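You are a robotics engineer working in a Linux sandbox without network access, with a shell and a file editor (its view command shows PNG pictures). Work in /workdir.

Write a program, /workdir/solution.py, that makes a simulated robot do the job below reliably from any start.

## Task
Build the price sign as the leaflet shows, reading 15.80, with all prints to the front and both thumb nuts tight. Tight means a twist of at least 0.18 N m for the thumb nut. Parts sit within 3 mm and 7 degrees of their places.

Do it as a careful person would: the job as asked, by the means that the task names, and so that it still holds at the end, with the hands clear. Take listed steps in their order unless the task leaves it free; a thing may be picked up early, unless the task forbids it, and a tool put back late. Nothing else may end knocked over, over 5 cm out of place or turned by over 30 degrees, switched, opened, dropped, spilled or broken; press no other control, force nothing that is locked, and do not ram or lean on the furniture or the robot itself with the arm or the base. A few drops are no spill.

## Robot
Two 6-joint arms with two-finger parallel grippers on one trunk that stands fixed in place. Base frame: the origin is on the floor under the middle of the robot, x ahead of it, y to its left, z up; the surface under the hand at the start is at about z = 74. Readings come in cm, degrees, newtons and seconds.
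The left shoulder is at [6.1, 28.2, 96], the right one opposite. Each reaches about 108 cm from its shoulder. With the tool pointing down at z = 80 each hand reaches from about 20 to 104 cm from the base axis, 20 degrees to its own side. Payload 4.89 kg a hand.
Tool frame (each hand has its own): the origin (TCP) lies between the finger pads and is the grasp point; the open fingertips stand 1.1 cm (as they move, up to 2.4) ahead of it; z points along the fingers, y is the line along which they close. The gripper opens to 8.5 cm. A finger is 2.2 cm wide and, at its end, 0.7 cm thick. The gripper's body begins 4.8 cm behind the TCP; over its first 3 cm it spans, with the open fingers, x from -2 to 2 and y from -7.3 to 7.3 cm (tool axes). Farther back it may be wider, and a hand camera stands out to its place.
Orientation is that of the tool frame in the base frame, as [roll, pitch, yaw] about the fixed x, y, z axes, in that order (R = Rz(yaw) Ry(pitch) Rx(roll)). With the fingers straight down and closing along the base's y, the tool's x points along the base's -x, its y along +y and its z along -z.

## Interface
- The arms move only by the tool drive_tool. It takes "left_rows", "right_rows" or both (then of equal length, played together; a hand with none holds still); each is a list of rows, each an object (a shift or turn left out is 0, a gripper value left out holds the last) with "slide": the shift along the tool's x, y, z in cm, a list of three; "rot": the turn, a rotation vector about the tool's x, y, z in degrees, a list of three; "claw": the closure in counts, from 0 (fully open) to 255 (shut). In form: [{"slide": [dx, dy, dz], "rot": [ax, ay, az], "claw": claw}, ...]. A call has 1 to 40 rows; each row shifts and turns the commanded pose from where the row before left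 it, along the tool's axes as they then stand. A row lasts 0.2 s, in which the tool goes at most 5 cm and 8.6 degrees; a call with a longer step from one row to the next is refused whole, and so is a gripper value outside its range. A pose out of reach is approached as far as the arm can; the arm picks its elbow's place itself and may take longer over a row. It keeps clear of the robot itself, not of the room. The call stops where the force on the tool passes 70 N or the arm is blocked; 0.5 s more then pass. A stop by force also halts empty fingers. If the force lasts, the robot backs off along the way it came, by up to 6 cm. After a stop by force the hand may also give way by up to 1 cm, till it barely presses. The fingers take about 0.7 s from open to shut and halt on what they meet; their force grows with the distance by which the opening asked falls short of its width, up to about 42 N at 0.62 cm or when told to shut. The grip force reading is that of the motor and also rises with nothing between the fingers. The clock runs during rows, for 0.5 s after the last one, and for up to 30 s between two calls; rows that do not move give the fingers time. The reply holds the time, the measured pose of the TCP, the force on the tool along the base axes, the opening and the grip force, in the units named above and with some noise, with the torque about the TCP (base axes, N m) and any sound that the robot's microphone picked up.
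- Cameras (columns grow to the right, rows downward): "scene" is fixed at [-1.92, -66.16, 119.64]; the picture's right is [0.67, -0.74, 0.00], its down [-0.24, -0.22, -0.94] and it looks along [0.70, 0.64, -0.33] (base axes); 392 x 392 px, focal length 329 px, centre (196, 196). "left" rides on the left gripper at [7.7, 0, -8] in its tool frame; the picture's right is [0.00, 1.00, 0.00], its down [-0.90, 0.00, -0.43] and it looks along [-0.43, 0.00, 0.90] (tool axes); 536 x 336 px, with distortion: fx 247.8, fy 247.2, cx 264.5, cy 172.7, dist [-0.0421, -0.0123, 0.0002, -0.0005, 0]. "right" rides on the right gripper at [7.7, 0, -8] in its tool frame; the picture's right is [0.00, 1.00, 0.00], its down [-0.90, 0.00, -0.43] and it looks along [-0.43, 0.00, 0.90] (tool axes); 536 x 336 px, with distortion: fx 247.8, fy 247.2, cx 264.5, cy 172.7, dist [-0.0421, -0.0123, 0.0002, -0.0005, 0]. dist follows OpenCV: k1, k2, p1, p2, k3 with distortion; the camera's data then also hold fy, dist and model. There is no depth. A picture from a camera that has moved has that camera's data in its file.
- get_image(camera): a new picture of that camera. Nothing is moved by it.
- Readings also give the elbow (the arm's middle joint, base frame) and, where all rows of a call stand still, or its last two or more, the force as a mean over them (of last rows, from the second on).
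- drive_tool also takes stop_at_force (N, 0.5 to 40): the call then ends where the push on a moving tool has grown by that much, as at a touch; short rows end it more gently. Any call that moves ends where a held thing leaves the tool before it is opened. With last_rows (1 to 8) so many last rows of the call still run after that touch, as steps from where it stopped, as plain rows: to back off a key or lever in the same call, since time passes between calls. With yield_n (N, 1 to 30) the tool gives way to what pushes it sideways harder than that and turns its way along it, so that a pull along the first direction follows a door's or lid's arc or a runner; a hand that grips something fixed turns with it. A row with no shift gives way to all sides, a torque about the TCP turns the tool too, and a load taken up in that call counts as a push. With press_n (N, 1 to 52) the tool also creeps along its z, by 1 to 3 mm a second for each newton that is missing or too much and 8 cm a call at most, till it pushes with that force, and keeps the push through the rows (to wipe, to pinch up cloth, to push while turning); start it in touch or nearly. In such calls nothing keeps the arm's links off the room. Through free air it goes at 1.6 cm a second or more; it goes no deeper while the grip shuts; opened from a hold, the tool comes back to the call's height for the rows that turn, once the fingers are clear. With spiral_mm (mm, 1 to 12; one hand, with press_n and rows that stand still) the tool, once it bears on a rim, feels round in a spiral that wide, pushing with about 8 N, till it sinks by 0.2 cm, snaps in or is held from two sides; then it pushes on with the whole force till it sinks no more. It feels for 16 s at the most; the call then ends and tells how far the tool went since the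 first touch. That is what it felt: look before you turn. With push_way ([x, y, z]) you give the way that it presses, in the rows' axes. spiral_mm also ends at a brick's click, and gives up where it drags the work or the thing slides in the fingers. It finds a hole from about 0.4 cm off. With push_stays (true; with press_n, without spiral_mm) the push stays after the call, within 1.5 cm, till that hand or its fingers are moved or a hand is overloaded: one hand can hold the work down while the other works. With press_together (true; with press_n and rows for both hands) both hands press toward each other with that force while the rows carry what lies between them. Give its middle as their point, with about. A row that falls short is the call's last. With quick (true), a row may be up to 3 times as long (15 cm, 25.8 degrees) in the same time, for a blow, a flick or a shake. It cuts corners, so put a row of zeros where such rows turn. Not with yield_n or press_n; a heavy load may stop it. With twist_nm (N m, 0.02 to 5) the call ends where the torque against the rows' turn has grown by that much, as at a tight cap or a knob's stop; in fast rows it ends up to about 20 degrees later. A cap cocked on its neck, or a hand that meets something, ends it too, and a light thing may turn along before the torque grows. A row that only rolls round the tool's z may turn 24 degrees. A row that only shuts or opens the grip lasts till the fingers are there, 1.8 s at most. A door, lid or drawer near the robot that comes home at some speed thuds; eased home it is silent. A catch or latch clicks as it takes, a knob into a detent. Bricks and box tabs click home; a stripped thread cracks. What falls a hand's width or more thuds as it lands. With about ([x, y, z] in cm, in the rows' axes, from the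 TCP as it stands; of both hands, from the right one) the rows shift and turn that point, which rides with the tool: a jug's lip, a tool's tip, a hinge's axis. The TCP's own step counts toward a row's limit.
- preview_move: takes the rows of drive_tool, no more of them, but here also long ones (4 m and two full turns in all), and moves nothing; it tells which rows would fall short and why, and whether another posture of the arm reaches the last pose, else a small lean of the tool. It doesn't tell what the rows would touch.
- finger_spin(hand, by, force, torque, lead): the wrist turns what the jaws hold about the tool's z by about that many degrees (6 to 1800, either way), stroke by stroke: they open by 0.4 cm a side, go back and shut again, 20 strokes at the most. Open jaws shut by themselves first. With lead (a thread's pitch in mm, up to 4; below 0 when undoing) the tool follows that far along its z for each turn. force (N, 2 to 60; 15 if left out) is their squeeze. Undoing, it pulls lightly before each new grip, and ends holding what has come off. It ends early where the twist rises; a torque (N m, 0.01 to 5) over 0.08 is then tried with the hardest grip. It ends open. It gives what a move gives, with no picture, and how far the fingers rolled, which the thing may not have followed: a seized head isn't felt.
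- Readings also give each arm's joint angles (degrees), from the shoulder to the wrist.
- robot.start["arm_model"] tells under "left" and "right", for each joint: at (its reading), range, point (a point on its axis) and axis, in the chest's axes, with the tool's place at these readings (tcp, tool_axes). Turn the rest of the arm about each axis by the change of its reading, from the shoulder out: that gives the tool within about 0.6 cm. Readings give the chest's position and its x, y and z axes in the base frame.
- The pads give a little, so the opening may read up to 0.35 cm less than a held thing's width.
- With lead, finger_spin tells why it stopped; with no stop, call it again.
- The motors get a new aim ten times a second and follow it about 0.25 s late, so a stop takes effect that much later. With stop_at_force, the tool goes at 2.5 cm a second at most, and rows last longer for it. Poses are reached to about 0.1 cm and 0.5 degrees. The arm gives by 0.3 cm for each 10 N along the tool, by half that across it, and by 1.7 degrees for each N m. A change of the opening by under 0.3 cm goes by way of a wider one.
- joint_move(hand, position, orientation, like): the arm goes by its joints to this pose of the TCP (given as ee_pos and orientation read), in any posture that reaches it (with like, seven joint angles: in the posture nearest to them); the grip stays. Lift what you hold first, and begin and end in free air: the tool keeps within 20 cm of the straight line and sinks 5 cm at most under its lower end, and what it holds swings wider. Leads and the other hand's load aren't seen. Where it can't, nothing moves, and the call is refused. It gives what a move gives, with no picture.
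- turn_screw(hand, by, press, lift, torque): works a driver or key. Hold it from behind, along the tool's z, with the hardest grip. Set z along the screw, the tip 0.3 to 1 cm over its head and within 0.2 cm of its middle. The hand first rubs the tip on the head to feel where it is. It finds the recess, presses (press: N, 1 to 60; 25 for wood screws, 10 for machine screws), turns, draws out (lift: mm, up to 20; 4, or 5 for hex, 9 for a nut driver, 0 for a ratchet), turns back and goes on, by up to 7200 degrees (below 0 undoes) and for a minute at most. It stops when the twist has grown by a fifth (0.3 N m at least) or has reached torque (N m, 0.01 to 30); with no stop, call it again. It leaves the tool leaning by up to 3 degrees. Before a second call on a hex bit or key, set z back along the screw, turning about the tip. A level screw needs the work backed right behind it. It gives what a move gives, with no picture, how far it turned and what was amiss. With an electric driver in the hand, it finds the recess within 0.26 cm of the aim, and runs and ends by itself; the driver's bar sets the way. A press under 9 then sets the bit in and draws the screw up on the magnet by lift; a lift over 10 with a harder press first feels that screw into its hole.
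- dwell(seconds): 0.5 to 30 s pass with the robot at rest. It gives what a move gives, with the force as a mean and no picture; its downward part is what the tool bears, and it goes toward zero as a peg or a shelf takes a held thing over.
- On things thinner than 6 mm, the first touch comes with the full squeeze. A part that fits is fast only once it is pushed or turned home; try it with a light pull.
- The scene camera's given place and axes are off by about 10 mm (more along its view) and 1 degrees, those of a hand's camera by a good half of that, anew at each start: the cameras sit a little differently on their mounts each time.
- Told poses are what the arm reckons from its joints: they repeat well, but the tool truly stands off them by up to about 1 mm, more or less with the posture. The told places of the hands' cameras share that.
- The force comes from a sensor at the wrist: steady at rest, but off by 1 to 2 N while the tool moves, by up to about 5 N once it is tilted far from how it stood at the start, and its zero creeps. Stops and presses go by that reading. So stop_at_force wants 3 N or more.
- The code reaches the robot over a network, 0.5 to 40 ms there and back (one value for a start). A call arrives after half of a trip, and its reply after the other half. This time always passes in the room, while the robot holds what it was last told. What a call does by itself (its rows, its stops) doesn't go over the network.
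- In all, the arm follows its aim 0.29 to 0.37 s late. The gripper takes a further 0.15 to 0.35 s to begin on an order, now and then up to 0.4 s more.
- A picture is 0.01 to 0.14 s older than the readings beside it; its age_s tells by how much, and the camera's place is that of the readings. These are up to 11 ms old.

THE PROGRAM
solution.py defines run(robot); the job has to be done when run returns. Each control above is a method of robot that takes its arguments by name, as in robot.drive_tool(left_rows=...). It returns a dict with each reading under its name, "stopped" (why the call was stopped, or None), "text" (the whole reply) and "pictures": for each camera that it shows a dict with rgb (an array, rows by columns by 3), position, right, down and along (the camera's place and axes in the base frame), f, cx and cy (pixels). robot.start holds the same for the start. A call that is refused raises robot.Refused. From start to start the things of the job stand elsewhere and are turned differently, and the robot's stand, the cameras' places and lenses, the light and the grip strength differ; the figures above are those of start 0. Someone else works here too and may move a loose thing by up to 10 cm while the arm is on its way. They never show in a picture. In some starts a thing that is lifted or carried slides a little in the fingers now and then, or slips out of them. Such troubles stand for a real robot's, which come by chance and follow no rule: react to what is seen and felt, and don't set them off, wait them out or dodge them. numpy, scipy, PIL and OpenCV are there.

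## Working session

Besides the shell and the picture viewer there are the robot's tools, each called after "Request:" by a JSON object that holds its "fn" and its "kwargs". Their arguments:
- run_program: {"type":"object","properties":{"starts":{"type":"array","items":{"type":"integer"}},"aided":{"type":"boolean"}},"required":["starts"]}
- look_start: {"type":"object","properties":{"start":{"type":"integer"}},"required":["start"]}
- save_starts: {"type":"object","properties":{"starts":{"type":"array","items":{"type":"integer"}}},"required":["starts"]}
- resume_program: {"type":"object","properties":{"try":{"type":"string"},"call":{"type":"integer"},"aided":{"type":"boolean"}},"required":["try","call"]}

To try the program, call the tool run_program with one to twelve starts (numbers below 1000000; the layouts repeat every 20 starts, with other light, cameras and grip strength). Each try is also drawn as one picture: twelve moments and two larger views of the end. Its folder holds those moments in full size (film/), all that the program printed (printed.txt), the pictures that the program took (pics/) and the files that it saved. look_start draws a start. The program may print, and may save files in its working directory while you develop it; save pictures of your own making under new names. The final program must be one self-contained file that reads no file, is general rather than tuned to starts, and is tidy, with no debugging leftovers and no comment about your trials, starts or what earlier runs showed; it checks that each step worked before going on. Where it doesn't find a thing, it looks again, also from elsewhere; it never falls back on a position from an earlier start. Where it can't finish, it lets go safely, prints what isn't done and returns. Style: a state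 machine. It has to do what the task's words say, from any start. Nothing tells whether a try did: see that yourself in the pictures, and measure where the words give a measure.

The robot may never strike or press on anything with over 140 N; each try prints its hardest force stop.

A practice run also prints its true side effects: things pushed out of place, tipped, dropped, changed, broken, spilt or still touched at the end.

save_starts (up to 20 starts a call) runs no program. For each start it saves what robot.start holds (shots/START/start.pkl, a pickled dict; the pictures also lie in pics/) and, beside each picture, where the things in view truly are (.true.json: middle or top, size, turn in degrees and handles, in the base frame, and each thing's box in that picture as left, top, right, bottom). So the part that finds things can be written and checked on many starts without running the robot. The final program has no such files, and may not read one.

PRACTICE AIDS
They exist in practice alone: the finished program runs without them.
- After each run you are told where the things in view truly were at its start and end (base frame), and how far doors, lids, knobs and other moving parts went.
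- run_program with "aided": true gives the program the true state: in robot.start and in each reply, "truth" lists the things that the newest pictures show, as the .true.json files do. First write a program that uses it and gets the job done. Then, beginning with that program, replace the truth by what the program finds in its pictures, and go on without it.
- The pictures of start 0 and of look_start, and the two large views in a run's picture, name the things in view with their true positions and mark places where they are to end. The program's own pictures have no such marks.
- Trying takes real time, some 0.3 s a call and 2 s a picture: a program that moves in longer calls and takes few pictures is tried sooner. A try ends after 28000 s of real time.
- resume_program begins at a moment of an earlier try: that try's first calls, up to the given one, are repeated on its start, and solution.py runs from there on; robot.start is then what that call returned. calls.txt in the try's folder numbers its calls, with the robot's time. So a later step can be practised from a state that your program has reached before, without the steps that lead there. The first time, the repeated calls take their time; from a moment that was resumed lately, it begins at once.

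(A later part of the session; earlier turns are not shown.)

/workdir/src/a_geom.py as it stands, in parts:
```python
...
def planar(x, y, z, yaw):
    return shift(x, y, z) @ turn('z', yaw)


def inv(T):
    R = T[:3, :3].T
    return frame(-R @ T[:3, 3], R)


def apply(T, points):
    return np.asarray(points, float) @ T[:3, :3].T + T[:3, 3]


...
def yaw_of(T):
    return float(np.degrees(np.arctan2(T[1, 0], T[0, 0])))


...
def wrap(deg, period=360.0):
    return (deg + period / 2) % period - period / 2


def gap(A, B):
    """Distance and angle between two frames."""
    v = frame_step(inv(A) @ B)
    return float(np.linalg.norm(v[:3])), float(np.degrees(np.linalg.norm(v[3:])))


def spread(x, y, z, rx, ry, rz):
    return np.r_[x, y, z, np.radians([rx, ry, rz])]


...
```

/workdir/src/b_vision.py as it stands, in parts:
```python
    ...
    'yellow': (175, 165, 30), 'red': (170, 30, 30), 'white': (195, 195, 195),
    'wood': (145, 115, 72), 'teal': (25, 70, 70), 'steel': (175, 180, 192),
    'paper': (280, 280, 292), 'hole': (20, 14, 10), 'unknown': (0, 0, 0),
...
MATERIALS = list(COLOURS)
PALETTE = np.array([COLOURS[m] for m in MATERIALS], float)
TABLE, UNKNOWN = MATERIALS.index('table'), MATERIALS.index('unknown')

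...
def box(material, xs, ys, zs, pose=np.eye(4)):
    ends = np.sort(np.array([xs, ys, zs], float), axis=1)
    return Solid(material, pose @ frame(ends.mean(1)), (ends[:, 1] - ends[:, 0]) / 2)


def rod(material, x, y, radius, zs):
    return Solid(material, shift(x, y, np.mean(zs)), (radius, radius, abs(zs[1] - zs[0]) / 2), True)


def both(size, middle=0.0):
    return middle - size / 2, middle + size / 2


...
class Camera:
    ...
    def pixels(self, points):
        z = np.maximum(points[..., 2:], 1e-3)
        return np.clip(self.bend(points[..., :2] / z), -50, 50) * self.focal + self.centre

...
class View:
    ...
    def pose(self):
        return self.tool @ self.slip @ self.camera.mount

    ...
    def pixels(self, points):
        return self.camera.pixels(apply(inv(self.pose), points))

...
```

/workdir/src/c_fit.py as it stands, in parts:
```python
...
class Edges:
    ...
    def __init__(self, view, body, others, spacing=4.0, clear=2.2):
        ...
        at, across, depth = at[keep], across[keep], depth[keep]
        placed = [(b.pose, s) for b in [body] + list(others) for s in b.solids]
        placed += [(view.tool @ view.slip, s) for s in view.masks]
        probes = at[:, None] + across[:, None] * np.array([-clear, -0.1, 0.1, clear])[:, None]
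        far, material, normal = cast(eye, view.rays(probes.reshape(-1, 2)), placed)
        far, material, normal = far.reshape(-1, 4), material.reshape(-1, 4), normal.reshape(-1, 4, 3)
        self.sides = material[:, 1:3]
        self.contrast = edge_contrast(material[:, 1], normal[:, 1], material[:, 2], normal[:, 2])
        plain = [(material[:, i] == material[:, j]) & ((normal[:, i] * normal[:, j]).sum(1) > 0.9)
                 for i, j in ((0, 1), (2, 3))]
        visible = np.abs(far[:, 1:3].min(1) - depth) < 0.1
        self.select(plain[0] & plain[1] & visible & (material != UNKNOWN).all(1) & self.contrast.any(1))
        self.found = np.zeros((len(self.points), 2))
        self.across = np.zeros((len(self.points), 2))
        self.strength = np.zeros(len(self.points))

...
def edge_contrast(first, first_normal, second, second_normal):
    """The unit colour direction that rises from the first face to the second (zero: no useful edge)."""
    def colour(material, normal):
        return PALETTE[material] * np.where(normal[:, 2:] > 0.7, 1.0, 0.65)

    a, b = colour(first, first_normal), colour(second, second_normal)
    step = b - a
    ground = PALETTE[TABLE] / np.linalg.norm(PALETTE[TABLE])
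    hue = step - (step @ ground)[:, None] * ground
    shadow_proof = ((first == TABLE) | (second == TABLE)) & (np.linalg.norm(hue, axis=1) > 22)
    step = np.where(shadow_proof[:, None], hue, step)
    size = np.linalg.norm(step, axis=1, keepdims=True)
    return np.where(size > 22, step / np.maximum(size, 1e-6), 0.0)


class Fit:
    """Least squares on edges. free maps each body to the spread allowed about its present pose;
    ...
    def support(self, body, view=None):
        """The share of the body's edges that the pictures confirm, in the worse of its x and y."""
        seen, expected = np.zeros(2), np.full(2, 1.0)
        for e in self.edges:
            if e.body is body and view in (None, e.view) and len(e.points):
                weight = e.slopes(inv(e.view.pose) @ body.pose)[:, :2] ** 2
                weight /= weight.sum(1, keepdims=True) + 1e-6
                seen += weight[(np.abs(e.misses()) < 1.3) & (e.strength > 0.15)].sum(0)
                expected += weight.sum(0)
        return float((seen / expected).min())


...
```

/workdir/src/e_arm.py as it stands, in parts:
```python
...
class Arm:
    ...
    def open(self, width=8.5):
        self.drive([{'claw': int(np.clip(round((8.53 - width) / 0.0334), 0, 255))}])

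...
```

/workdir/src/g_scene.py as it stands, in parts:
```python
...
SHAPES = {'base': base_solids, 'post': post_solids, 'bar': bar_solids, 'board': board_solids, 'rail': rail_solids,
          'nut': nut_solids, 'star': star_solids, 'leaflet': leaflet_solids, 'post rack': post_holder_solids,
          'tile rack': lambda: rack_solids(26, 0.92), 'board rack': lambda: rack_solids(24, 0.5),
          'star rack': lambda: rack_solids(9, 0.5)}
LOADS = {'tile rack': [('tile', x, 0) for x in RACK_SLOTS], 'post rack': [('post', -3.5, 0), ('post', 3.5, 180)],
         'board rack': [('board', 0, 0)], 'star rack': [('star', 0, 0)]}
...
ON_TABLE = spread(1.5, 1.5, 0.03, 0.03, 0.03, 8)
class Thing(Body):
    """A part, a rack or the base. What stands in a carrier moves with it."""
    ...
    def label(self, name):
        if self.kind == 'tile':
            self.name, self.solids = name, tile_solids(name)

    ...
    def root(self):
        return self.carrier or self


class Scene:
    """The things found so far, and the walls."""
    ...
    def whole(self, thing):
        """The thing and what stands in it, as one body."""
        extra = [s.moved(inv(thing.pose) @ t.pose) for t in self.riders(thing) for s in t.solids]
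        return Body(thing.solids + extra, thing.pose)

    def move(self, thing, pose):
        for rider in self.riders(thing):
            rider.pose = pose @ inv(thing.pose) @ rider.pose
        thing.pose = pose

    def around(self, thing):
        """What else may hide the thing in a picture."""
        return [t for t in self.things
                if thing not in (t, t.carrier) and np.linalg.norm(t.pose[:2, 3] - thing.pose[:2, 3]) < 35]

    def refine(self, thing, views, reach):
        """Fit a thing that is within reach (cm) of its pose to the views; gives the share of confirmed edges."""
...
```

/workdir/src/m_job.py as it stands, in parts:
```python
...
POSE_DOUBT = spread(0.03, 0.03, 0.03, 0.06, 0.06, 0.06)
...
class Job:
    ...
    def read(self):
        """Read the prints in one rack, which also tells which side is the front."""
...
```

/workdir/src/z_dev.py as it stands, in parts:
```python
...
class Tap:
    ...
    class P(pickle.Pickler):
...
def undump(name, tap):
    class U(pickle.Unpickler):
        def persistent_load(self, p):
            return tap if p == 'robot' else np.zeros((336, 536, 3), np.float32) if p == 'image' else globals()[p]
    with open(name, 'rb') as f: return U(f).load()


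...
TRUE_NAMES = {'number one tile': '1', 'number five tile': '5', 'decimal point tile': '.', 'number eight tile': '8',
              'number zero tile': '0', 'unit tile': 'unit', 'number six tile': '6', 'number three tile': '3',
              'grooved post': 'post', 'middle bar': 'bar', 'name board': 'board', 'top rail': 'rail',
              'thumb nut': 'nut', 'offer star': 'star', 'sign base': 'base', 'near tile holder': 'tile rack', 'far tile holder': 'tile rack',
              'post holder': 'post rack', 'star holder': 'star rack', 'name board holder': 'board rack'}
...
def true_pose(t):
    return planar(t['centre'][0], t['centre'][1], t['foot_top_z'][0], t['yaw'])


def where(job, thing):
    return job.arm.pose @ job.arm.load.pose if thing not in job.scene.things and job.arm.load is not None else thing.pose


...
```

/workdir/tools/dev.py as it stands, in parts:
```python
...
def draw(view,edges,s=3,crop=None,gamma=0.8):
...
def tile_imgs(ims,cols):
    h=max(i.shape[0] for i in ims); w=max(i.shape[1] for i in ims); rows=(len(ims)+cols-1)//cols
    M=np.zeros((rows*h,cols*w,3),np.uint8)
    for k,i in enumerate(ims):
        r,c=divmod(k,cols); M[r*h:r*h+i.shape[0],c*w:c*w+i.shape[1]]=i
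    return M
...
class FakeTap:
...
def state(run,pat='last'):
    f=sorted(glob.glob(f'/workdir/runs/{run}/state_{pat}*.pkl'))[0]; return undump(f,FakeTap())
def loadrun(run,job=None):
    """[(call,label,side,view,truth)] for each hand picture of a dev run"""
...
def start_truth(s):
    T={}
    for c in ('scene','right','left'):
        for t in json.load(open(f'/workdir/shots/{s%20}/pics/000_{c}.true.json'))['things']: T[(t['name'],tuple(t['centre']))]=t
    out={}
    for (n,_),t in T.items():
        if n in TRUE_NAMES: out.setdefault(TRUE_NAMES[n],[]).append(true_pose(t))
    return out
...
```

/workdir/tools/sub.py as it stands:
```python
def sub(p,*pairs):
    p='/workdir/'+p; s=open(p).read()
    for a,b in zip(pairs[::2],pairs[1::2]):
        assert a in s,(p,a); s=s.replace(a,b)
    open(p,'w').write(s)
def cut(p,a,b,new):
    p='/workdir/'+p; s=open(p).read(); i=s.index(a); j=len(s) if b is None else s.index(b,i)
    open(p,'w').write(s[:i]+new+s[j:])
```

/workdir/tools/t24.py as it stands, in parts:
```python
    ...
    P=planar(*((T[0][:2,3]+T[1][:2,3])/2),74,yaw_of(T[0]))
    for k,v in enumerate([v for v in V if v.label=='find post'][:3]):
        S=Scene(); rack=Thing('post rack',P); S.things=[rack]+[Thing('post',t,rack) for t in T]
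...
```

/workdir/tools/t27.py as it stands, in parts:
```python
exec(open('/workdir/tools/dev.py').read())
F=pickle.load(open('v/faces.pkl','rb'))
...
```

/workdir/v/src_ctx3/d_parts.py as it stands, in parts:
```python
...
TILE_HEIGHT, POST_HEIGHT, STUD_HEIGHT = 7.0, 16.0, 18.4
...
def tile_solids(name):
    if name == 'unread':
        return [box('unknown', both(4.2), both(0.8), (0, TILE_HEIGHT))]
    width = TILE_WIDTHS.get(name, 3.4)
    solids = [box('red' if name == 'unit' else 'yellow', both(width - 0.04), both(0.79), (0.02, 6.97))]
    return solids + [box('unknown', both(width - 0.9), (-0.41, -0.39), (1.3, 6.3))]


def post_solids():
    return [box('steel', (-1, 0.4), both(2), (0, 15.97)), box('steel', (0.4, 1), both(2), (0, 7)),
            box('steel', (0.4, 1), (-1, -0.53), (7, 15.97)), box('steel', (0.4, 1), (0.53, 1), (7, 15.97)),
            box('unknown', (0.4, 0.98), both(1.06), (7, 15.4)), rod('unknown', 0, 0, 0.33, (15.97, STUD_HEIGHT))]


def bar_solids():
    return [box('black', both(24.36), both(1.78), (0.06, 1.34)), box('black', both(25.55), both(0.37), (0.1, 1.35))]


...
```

```bash
cd /workdir; cat >> tools/dev.py <<'E'
def fullviews(run):
    job=state(run); V=loadrun(run,job)
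    for v in V: v.rgb=cv2.imread(v.file)[...,::-1]*v.camera.gain
    return job,V
def truths(v,name):
    tr=v.truth
    if isinstance(tr,dict): tr=tr.get('things',[])
    return [t for t in tr or [] if TRUE_NAMES.get(t['name'])==name]
E
cat > tools/t28.py <<'E'
exec(open('/workdir/tools/dev.py').read())
ims=[]
for run in ['022_start48','022_start51','022_start52','022_start13']:
    job,V=fullviews(run); s=int(run.split('start')[1]); T=start_truth(s)
    W=[v for v in V if v.label in('find post','approach post')][:2]
    for v in W:
        S=Scene(); P=T['post rack'][0]
        rack=Thing('post rack',P); S.things=[rack]+[Thing('post',P@planar(x,0,.8,y),rack) for _,x,y in LOADS['post rack']]
        b=S.whole(rack); f=Fit([v],{b:ON_TABLE},[],reaches=(4,2.5))
        c=v.pixels(apply(P,(0,0,9))).astype(int); x0=int(np.clip(c[0]-110,0,316)); y0=int(np.clip(c[1]-130,0,96))
        im=draw(v,f.edges,2,(x0,y0,x0+220,y0+240)); cv2.putText(im,'%s %.2f'%(run[4:],f.support(b)),(5,15),0,.5,(0,255,255)); ims.append(im)
cv2.imwrite('v/a.png',tile_imgs(ims,4))
E
python tools/t28.py
```

```text
Traceback (most recent call last):
  File "/workdir/tools/t28.py", line 7, in <module>
    S=Scene(); P=T['post rack'][0]
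                 ~^^^^^^^^^^^^^
KeyError: 'post rack'
```

View /workdir/v/a.png

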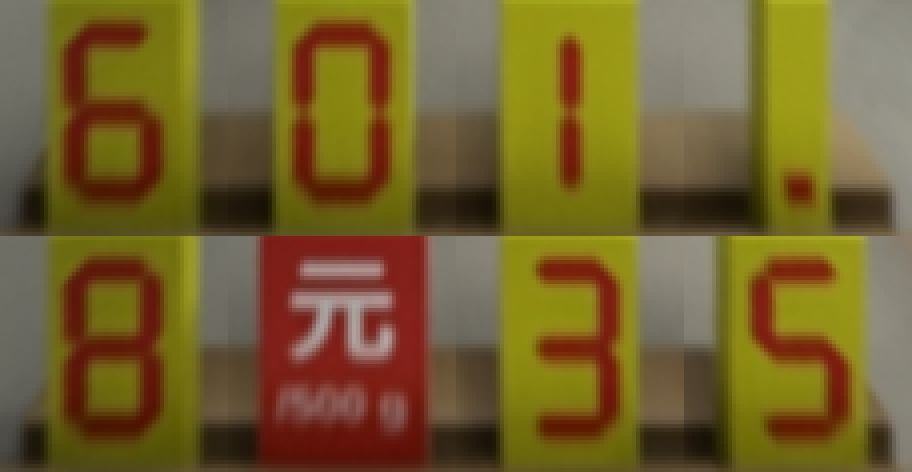

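```bash
cd /workdir; sed -i "s/P=T\['post rack'\]\[0\]/P=job.scene.every('post rack')[0].pose/" tools/t28.py; python tools/t28.py
```

```text
(no output)
```

View /workdir/v/a.png

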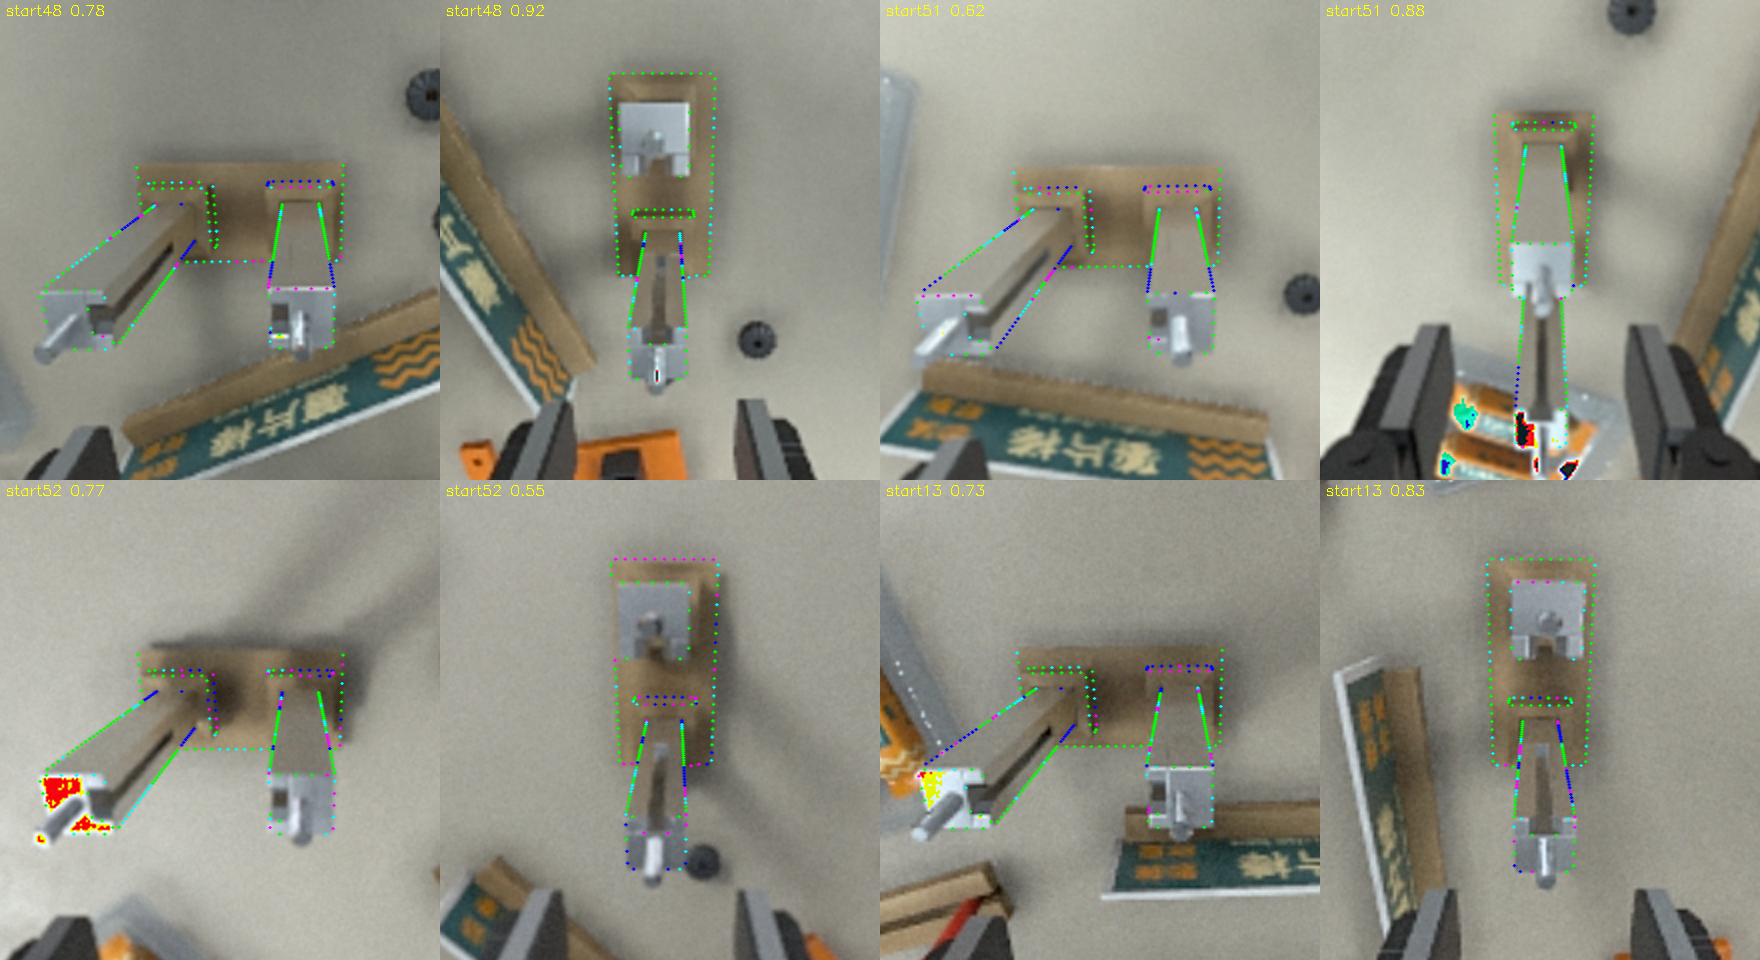

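```bash
cd /workdir; cat > tools/t29.py <<'E'
exec(open('/workdir/tools/dev.py').read())
from collections import defaultdict
rng=np.random.default_rng(0); R=defaultdict(list)
def resolid(job):
    for t in job.scene.things: t.solids=tile_solids(t.name) if t.kind=='tile' else SHAPES[t.kind]()
for run in sys.argv[1:]:
    job0,V=fullviews(run)
    for f in sorted(glob.glob(f'runs/{run}/state_grasp_*.pkl')):
        n=int(f.split('_')[-1][:-4]); job=undump(f,FakeTap()); resolid(job); part=job.part; S=job.scene
        a=[v for v in V if v.call<=n and v.label.startswith('find')][-1]; b=[v for v in V if v.call<=n and v.label.startswith('approach')][-1]
        ts=truths(b,part.name) or truths(a,part.name)
        if not ts: continue
        was=part.root.pose
        S.move(part.root,was@planar(*rng.normal(0,.3,2),0,rng.normal(0,1.5)))
        s1=S.refine(part.root,[a],1.2)
        body=S.whole(part.root); a.slip=np.eye(4); b.slip=np.eye(4)
        fit=Fit([a,b],{body:spread(1,1,.05,.1,.1,3)},S.around(part.root),slip=POSE_DOUBT,reaches=(5,3,2.5))
        s2=[fit.support(body,v) for v in (a,b)]
        told=b.tool@inv(b.slip)@inv(b.tool)@body.pose; S.move(part.root,planar(*told[:3,3],yaw_of(told)))
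        t=min(ts,key=lambda t:np.linalg.norm(np.array(t['centre'][:2])-part.pose[:2,3])); e=(inv(part.pose)@true_pose(t)); a.slip=np.eye(4); b.slip=np.eye(4)
        false=[]
        for k in range(2):
            d=rng.uniform(2.5,9); ang=rng.uniform(0,6.28)
            S.move(part.root,was@planar(d*np.cos(ang),d*np.sin(ang),0,rng.normal(0,8))); sf=S.refine(part.root,[a],1.2)
            false.append(sf if gap(was,part.root.pose)[0]>.5 else 0)
        R[part.kind].append([s1,*s2,e[0,3],e[1,3],0 if part.kind=='nut' else wrap(yaw_of(e),180),max(false)])
for k,r in R.items():
    r=np.array(r); print(f'{k:6s} n={len(r):2d} find min {r[:,0].min():.2f} med {np.median(r[:,0]):.2f} | both min {r[:,1].min():.2f} {r[:,2].min():.2f} | rms x {np.sqrt((r[:,3]**2).mean()):.3f} y {np.sqrt((r[:,4]**2).mean()):.3f} yaw {np.sqrt((r[:,5]**2).mean()):.2f} max {np.abs(r[:,3:5]).max():.2f} | false',np.sort(r[:,6])[::-1][:4].round(2))
E
ls runs/020_start21 | head -5; time python tools/t29.py 022_start13 022_start48 022_start49 022_start50 022_start51 022_start52
```

```text
calls.txt
film
film.png
log.pkl
notes.txt
tile   n=36 find min 0.53 med 0.65 | both min 0.53 0.72 | rms x 0.043 y 0.063 yaw 0.36 max 0.14 | false [0.29 0.25 0.25 0.24]
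post   n=13 find min 0.46 med 0.77 | both min 0.48 0.34 | rms x 0.055 y 0.045 yaw 0.35 max 0.12 | false [0.43 0.38 0.23 0.21]
bar    n= 8 find min 0.75 med 0.75 | both min 0.75 0.83 | rms x 0.068 y 0.044 yaw 0.43 max 0.11 | false [0.35 0.25 0.2  0.2 ]
board  n= 6 find min 0.68 med 0.70 | both min 0.68 0.80 | rms x 0.070 y 0.062 yaw 0.38 max 0.12 | false [0.35 0.31 0.25 0.21]
rail   n=16 find min 0.69 med 0.79 | both min 0.69 0.83 | rms x 0.077 y 0.040 yaw 0.36 max 0.15 | false [0.18 0.12 0.11 0.11]
nut    n=10 find min 0.83 med 0.92 | both min 0.83 0.75 | rms x 0.071 y 0.062 yaw 0.00 max 0.12 | false [0.39 0.39 0.28 0.21]
star   n= 6 find min 0.67 med 0.75 | both min 0.64 0.81 | rms x 0.076 y 0.054 yaw 0.43 max 0.16 | false [0.25 0.23 0.17 0.15]
real	0m29.459s
user	0m43.167s
sys	0m0.600s
```

```bash
cd /workdir; cp -r src v/src_ctx4; cat > /tmp/e.py <<'E'
exec(open('/workdir/tools/sub.py').read())
sub('src/b_vision.py', "'steel': (175, 180, 192),", "'steel': (165, 172, 184), 'mirror': (200, 187, 168),",
 "TABLE, UNKNOWN = MATERIALS.index('table'), MATERIALS.index('unknown')", "TABLE, MIRROR, UNKNOWN = (MATERIALS.index(m) for m in ('table', 'mirror', 'unknown'))")
sub('src/c_fit.py', "((first == TABLE) | (second == TABLE)) & (np.linalg.norm(hue, axis=1) > 22)", "np.isin([first, second], (TABLE, MIRROR)).any(0) & (np.linalg.norm(hue, axis=1) > 22)")
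cut('src/d_parts.py', "def post_solids", "def bar_solids", '''def post_solids():
    """The sides of a post mirror the table; its top looks bluish."""
    return [box('mirror', both(2), both(2), (0, 15.9)), box('steel', (-1, 0.4), both(2), (15.9, 15.97)),
            box('steel', (0.4, 1), (-1, -0.53), (15.9, 15.97)), box('steel', (0.4, 1), (0.53, 1), (15.9, 15.97)),
            box('unknown', (0.45, 1.01), both(1.0), (7, 15.91)), rod('unknown', 0, 0, 0.33, (15.97, STUD_HEIGHT))]


''')
E
python /tmp/e.py; python tools/t29.py 022_start13 022_start48 022_start49 022_start50 022_start51 022_start52 | grep post
cat > /tmp/e.py <<'E'
exec(open('/workdir/tools/sub.py').read())
sub('src/c_fit.py', "        plain = [(material[:, i] == material[:, j]) & ((normal[:, i] * normal[:, j]).sum(1) > 0.9)\n",
"        crease = material[:, 1] == material[:, 2]\n        plain = [(material[:, i] == material[:, j]) & (((normal[:, i] * normal[:, j]).sum(1) > 0.9) | ~crease)\n")
E
python /tmp/e.py; python tools/t29.py 022_start13 022_start48 022_start49 022_start50 022_start51 022_start52
cat > /tmp/e.py <<'E'
exec(open('/workdir/tools/sub.py').read())
sub('src/c_fit.py', "                weight /= weight.sum(1, keepdims=True) + 1e-6\n",
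"                weight /= (weight.sum(1, keepdims=True) + 1e-6) * np.where(e.sides[:, :1] == e.sides[:, 1:], 4, 1)\n")
E
python /tmp/e.py; python tools/t29.py 022_start13 022_start48 022_start49 022_start50 022_start51 022_start52
```

```text
post   n=13 find min 0.37 med 0.71 | both min 0.46 0.20 | rms x 0.061 y 0.044 yaw 0.36 max 0.12 | false [0.36 0.25 0.22 0.22]
tile   n=36 find min 0.53 med 0.66 | both min 0.53 0.66 | rms x 0.043 y 0.064 yaw 0.36 max 0.14 | false [0.24 0.24 0.23 0.23]
post   n=13 find min 0.58 med 0.72 | both min 0.64 0.41 | rms x 0.056 y 0.042 yaw 0.35 max 0.10 | false [0.35 0.28 0.21 0.2 ]
bar    n= 8 find min 0.76 med 0.76 | both min 0.76 0.83 | rms x 0.068 y 0.044 yaw 0.43 max 0.11 | false [0.31 0.27 0.25 0.2 ]
board  n= 6 find min 0.69 med 0.70 | both min 0.69 0.80 | rms x 0.068 y 0.061 yaw 0.38 max 0.12 | false [0.31 0.24 0.24 0.22]
rail   n=16 find min 0.70 med 0.80 | both min 0.69 0.85 | rms x 0.077 y 0.040 yaw 0.36 max 0.15 | false [0.19 0.19 0.15 0.14]
nut    n=10 find min 0.84 med 0.92 | both min 0.84 0.76 | rms x 0.070 y 0.061 yaw 0.00 max 0.11 | false [0.42 0.41 0.36 0.3 ]
star   n= 6 find min 0.62 med 0.79 | both min 0.59 0.82 | rms x 0.073 y 0.054 yaw 0.44 max 0.17 | false [0.27 0.19 0.19 0.19]
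tile   n=36 find min 0.55 med 0.65 | both min 0.55 0.51 | rms x 0.043 y 0.064 yaw 0.36 max 0.14 | false [0.24 0.24 0.22 0.21]
post   n=13 find min 0.65 med 0.74 | both min 0.65 0.52 | rms x 0.056 y 0.042 yaw 0.35 max 0.10 | false [0.34 0.32 0.2  0.18]
bar    n= 8 find min 0.86 med 0.87 | both min 0.86 0.83 | rms x 0.068 y 0.044 yaw 0.43 max 0.11 | false [0.34 0.32 0.21 0.2 ]
board  n= 6 find min 0.69 med 0.70 | both min 0.69 0.80 | rms x 0.068 y 0.061 yaw 0.38 max 0.12 | false [0.31 0.24 0.24 0.21]
rail   n=16 find min 0.62 med 0.76 | both min 0.61 0.88 | rms x 0.077 y 0.040 yaw 0.36 max 0.15 | false [0.2  0.15 0.15 0.14]
nut    n=10 find min 0.87 med 0.95 | both min 0.87 0.87 | rms x 0.070 y 0.061 yaw 0.00 max 0.11 | false [0.44 0.41 0.37 0.34]
star   n= 6 find min 0.64 med 0.90 | both min 0.62 0.86 | rms x 0.073 y 0.054 yaw 0.44 max 0.17 | false [0.23 0.22 0.17 0.15]
```

```bash
cd /workdir; cat tools/summ.py; python tools/summ.py 022; grep -h "stopped" runs/022*/notes.txt | grep -v "stopped 0 0" | head; grep -h -A12 "insert star" runs/022_start49/notes.txt | cut -c1-220
```

```text
import sys,re,glob,numpy as np,collections
D=collections.defaultdict(list)
for f in [g for a in sys.argv[1:] for g in sorted(glob.glob(f'/workdir/runs/{a}*/notes.txt'))]:
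    lab=''
    for l in open(f):
        if l.startswith('['):
            w=l.split(); lab=w[3] if len(w)>3 else ''; lab='tile' if lab in('1','5','.','8','0','unit') else lab; continue
        w=l.split()
        if not w: continue
        num=lambda s:[float(x) for x in re.findall(r'-?\d+\.?\d*',s)]
        try:
            if w[0]=='found' and w[1] in('left','right'): D['found',lab].append([float(w[2])]+num(l.split('err')[1])[:4])
            if w[0]=='above' and 'err' in l: D['above',lab].append(num(l.split(')')[1].split('err')[0])+num(l.split('err')[1])[:4])
            if w[0]=='base' and 'err' in l: D['base',lab].append([float(w[1])]+num(l.split('err')[1])[:4])
            if w[0]=='verify': D['verify',lab].append(num(l.split('err')[0])[:7])
            if w[0]=='lifted': D['lifted',lab].append(num(l))
            if w[0]=='stopped' : D['stopped',lab].append(num(l.split('[')[-1]))
        except Exception as e: print(f,l,e)
np.set_printoptions(precision=2,suppress=True,linewidth=200)
for k in sorted(D):
    n=max(len(x) for x in D[k]); A=np.array([x for x in D[k] if len(x)==n])
    print(k,len(A),'min',A.min(0),'med',np.median(A,0),'max',A.max(0))
('above', 'bar') 8 min [ 0.37  0.75  0.83  0.02 -0.01 -0.03 -0.7 ] med [ 1.31  0.75  0.83  0.07  0.04 -0.01 -0.3 ] max [1.31 0.83 0.83 0.11 0.07 0.07 0.3 ]
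('above', 'board') 6 min [ 3.68  0.68  0.8   0.01 -0.08 -0.02 -0.8 ] med [ 3.68  0.7   0.87  0.07  0.02 -0.01 -0.05] max [3.68 0.77 0.92 0.1  0.12 0.06 0.2 ]
('above', 'nut') 10 min [ 0.71  0.83  0.77 -0.07 -0.11 -0.02  0.  ] med [0.71 0.93 0.83 0.04 0.01 0.01 0.  ] max [0.71 0.96 0.92 0.12 0.1  0.05 0.  ]
('above', 'post') 13 min [ 2.7   0.48  0.34 -0.05 -0.09 -0.02 -0.7 ] med [ 5.62  0.77  0.75 -0.01  0.    0.03 -0.3 ] max [5.62 0.87 0.92 0.12 0.07 0.09 0.2 ]
('above', 'rail') 16 min [ 0.16  0.69  0.83 -0.12 -0.06 -0.11 -0.6 ] med [ 1.32  0.79  0.96  0.01 -0.01  0.01  0.  ] max [1.32 0.9  0.96 0.15 0.08 0.05 0.4 ]
('above', 'star') 6 min [ 4.16  0.64  0.81 -0.16 -0.08 -0.03 -0.7 ] med [ 4.25  0.76  0.94  0.01  0.    0.02 -0.35] max [4.25 0.8  0.96 0.06 0.08 0.08 0.4 ]
('above', 'tile') 36 min [ 0.91  0.53  0.73 -0.11 -0.14 -0.11 -0.8 ] med [ 1.59  0.65  0.89  0.   -0.03 -0.01 -0.2 ] max [1.88 0.92 0.97 0.09 0.09 0.06 0.2 ]
('base', 'bar') 8 min [ 0.   -0.16 -0.03  0.   -0.5 ] med [ 0.8   0.06  0.    0.   -0.3 ] max [0.86 0.07 0.06 0.   0.3 ]
('base', 'board') 6 min [ 0.89 -0.1  -0.07  0.   -0.4 ] med [ 0.92  0.05 -0.03  0.   -0.1 ] max [0.93 0.12 0.04 0.   0.3 ]
('base', 'nut') 10 min [ 0.53 -0.17 -0.11  0.   -0.9 ] med [ 0.81  0.03  0.04  0.   -0.25] max [0.94 0.12 0.1  0.   0.4 ]
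('base', 'post') 13 min [ 0.55 -0.14 -0.08  0.   -0.4 ] med [ 0.88  0.01  0.05  0.   -0.1 ] max [0.96 0.07 0.16 0.   0.3 ]
('base', 'rail') 15 min [ 0.   -0.17 -0.07  0.   -0.4 ] med [ 0.    0.03 -0.02  0.   -0.1 ] max [0.86 0.1  0.11 0.   0.3 ]
('base', 'star') 6 min [ 0.73 -0.13 -0.04  0.   -0.5 ] med [ 0.91  0.03  0.03  0.   -0.2 ] max [0.95 0.13 0.06 0.   0.4 ]
('base', 'tile') 36 min [ 0.32 -0.15 -0.08  0.   -0.4 ] med [ 0.89  0.    0.01  0.   -0.1 ] max [0.98 0.16 0.09 0.   0.5 ]
('found', 'bar') 8 min [ 0.75 -0.02 -0.01  0.   -0.7 ] med [ 0.75  0.04  0.04  0.   -0.35] max [0.83 0.08 0.1  0.   0.4 ]
('found', 'board') 6 min [ 0.68 -0.01 -0.02  0.   -0.9 ] med [ 0.7   0.04  0.06  0.   -0.1 ] max [0.77 0.08 0.13 0.   0.2 ]
('found', 'nut') 10 min [ 0.83 -0.09 -0.08  0.    0.  ] med [ 0.93  0.01 -0.01  0.    0.  ] max [0.96 0.1  0.09 0.   0.  ]
('found', 'post') 15 min [ 0.09 -0.06 -0.17  0.   -1.6 ] med [ 0.72  0.    0.02  0.   -0.3 ] max [ 0.87 24.05 22.22  0.   32.8 ]
('found', 'rail') 17 min [  0.01  -3.03  -5.44   0.   -10.7 ] med [0.79 0.01 0.03 0.   0.  ] max [0.9  0.11 0.07 0.   0.4 ]
('found', 'star') 6 min [ 0.68 -0.08 -0.04 -0.   -1.  ] med [ 0.76 -0.01  0.03  0.   -0.5 ] max [ 0.83  0.1   0.1  -0.    0.4 ]
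('found', 'tile') 36 min [ 0.53 -0.08 -0.08  0.   -0.9 ] med [ 0.66  0.    0.01  0.   -0.3 ] max [0.92 0.06 0.13 0.   0.3 ]
('lifted', 'bar') 8 min [-0.4   1.78] med [0.85 1.81] max [1.8  1.81]
('lifted', 'board') 6 min [-0.5   0.38] med [0.6  0.41] max [1.1  0.41]
('lifted', 'nut') 10 min [-0.9  2.4] med [0.25 2.49] max [0.8  2.59]
('lifted', 'post') 13 min [-0.3   1.99] med [1.1 2. ] max [1.9 2. ]
('lifted', 'rail') 15 min [-0.4  2.4] med [0.9  2.41] max [1.5  2.42]
('lifted', 'star') 6 min [-0.5   0.38] med [0.1  0.41] max [2.   0.41]
('lifted', 'tile') 36 min [-0.1   0.79] med [0.45 0.88] max [1.7  0.93]
('stopped', 'bar') 6 min [-0.05 -0.05 -0.02 -0.2  -0.2  -0.09] med [ 0.   -0.    0.01 -0.1  -0.1   0.08] max [0.02 0.05 0.39 0.1  0.2  0.24]
('stopped', 'board') 6 min [-0.07  0.02 -0.07 -0.2  -0.3  -0.21] med [-0.01  0.04 -0.03  0.    0.1   0.03] max [0.05 0.07 0.06 0.1  0.2  0.13]
('stopped', 'nut') 13 min [-0.05 -0.14  0.49 -0.2  -0.21 -0.25] med [0.   0.02 0.58 0.07 0.   0.17] max [0.05 0.17 1.18 0.2  0.3  0.3 ]
('stopped', 'post') 12 min [-0.05 -0.08 -0.06 -0.2  -0.2  -0.22] med [-0.01  0.01 -0.02  0.1   0.   -0.03] max [0.05 0.05 0.19 0.3  0.2  0.27]
('stopped', 'rail') 5 min [-0.07 -0.1  -0.07 -0.1  -0.1  -0.14] med [-0.03  0.   -0.01  0.1   0.    0.1 ] max [0.02 0.05 0.1  0.2  0.3  0.11]
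('stopped', 'star') 10 min [-0.16 -0.13 -0.07 -0.1  -0.1  -0.09] med [0.   0.03 0.82 0.   0.   0.12] max [0.09 0.12 1.62 0.2  0.3  0.26]
('stopped', 'tile') 43 min [-0.11 -0.13 -0.05 -0.29 -0.5  -0.31] med [ 0.    0.01  0.03  0.    0.   -0.02] max [0.21 0.17 1.26 0.29 0.3  0.21]
('verify', 'bar') 6 min [ 0.   -0.22 -0.13 -0.04 -0.82 -1.21 -0.96] med [ 0.37 -0.03  0.   -0.02  1.04 -0.41 -0.21] max [ 0.58  0.27  0.04  0.18  2.7   1.45 -0.03]
('verify', 'board') 6 min [ 0.5  -0.04 -0.01  0.   -0.13 -0.21 -0.01] med [ 0.67 -0.01  0.    0.03  0.05 -0.09  0.03] max [0.89 0.06 0.01 0.04 0.28 0.08 0.3 ]
('verify', 'nut') 10 min [ 0.69 -0.03 -0.04 -0.13 -0.12 -0.31  0.  ] med [ 0.83 -0.01 -0.02 -0.01  0.06  0.2   0.  ] max [ 0.89  0.01 -0.01  0.07  0.45  0.6   0.  ]
('verify', 'post') 12 min [ 0.18 -0.01 -0.02 -0.07 -0.16 -0.27 -0.03] med [ 0.34  0.01  0.01  0.56 -0.01 -0.09  0.03] max [0.51 0.05 0.02 1.42 0.28 0.12 0.17]
('verify', 'rail') 5 min [ 0.78 -0.02 -0.03 -0.02 -1.22 -0.25  0.  ] med [ 0.83 -0.02  0.02  0.    0.73  0.07  0.15] max [ 0.95 -0.    0.05  0.03  2.48  0.33  0.34]
('verify', 'star') 5 min [ 0.62 -0.02 -0.07 -0.27 -0.92 -0.28 -0.21] med [ 0.74 -0.01  0.    0.04  0.21  0.23 -0.14] max [0.91 0.03 0.06 0.27 1.11 0.62 0.2 ]
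('verify', 'tile') 36 min [ 0.48 -0.2  -0.02 -0.11 -0.64 -0.63 -0.2 ] med [ 0.67 -0.04  0.   -0.02  0.07  0.36  0.02] max [0.89 0.06 0.03 0.12 0.63 1.7  0.42]
    spin ['fingers rolled: 140.0', 'strokes: 3', 'stopped: it turns too hard, or the strokes slip, at about 0.34 N m'] [ 66.31   9.44  95.28 179.6    0.3   98.2 ]
    check 2.55 stopped in row 3 (right hand): the torque grew by the amount asked; the commanded pose is now the measured one 0.7
    spin ['fingers rolled: 145.0', 'strokes: 3', 'stopped: the twist at the wrist rose to the torque asked for'] [  63.06  -17.     95.6  -179.8     0.2    89.3 ]
    check 2.41 stopped in row 3 (right hand): the torque grew by the amount asked; the commanded pose is now the measured one 0.9
    stopped 0 -0.14 stopped in row 26 (l [-0.6  0.3  0. ] [-0.04 -0.12  0.02] [-0.02 -0.08  0.02  0.    0.1  -0.11]
    spin ['fingers rolled: 181.0', 'strokes: 4', 'stopped: the twist at the wrist rose to the torque asked for'] [  66.11   13.23   95.67  179.9     0.2  -161.6 ]
    check 2.4 stopped in row 5 (right hand): the torque grew by the amount asked; the commanded pose is now the measured one 1.9
    spin ['fingers rolled: 143.0', 'strokes: 3', 'stopped: the twist at the wrist rose to the torque asked for'] [  65.13  -13.4    95.54 -179.6     0.1    89.8 ]
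    check 2.4 stopped in row 3 (right hand): the torque grew by the amount asked; the commanded pose is now the measured one 1.2
    spin ['fingers rolled: 181.0', 'strokes: 4', 'stopped: the twist at the wrist rose to the torque asked for'] [  61.9     9.08   95.52  179.2     0.   -130.6 ]
[404] 980s insert star
    stopped 0 0 stopped in row 12 (l [-0.6  0.7  1.1] [-0.08 -0.1  -0.02] [0.02 0.03 1.58 0.2  0.   0.16]
    stopped 0 0.14 stopped in row 13 (l [-1.7  0.   0.9] [-0.15 -0.15 -0.04] [-0.03  0.12  1.62  0.   -0.1   0.16]
    stopped 0 -0.14 stopped in row 13 (l [-0.5 -0.2  1.2] [ 0.04 -0.13 -0.01] [ 0.   -0.13  1.6   0.1  -0.1   0.16]
    stopped 0.17 0 stopped in row 13 (l [-0.6  5.5  1.1] [ 0.19 -0.05  0.01] [ 0.09  0.    1.6  -0.    0.3   0.26]
    stopped -0.17 0 stopped in row 14 (l [-1.2 -3.   0.8] [-0.46 -0.24 -0.02] [-0.15  0.03  1.61  0.1   0.   -0.04]
    SETBACK insert the star does not go in
[432] 1012s put_back star
    SETBACK put_back the left arm was stopped: it fell short
[437] 1019s put_back star
    SETBACK put_back the left arm was stopped: stopped in row 2 (left hand): the force on the tool changed by as much as was asked; the commanded pose now lies on the row's line, as far along as the tool got
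[441] 1023s put_back star
    put back [ 0.    0.    1.65  0.1   0.2  -0.03]
--
[465] 1057s insert star
    stopped 0 0 stopped in row 28 (l [-0.9  0.9  1. ] [-0.07 -0.14  0.  ] [-0.16  0.02 -0.03 -0.1   0.    0.05]
[474] 1070s verify star
    EVENT 476 verify star verify: star  err -0.05 -0.35 0.00 yaw -0.2 tilt 5 [92.8, 101.6] open 1.8
    verify 0.62 [ 0.03 -0.   -0.27  0.16 -0.28 -0.19] err -0.05 -0.35 0.00 yaw -0.2 tilt 5
[476] 1074s choose 
[476] 1074s finish 
```

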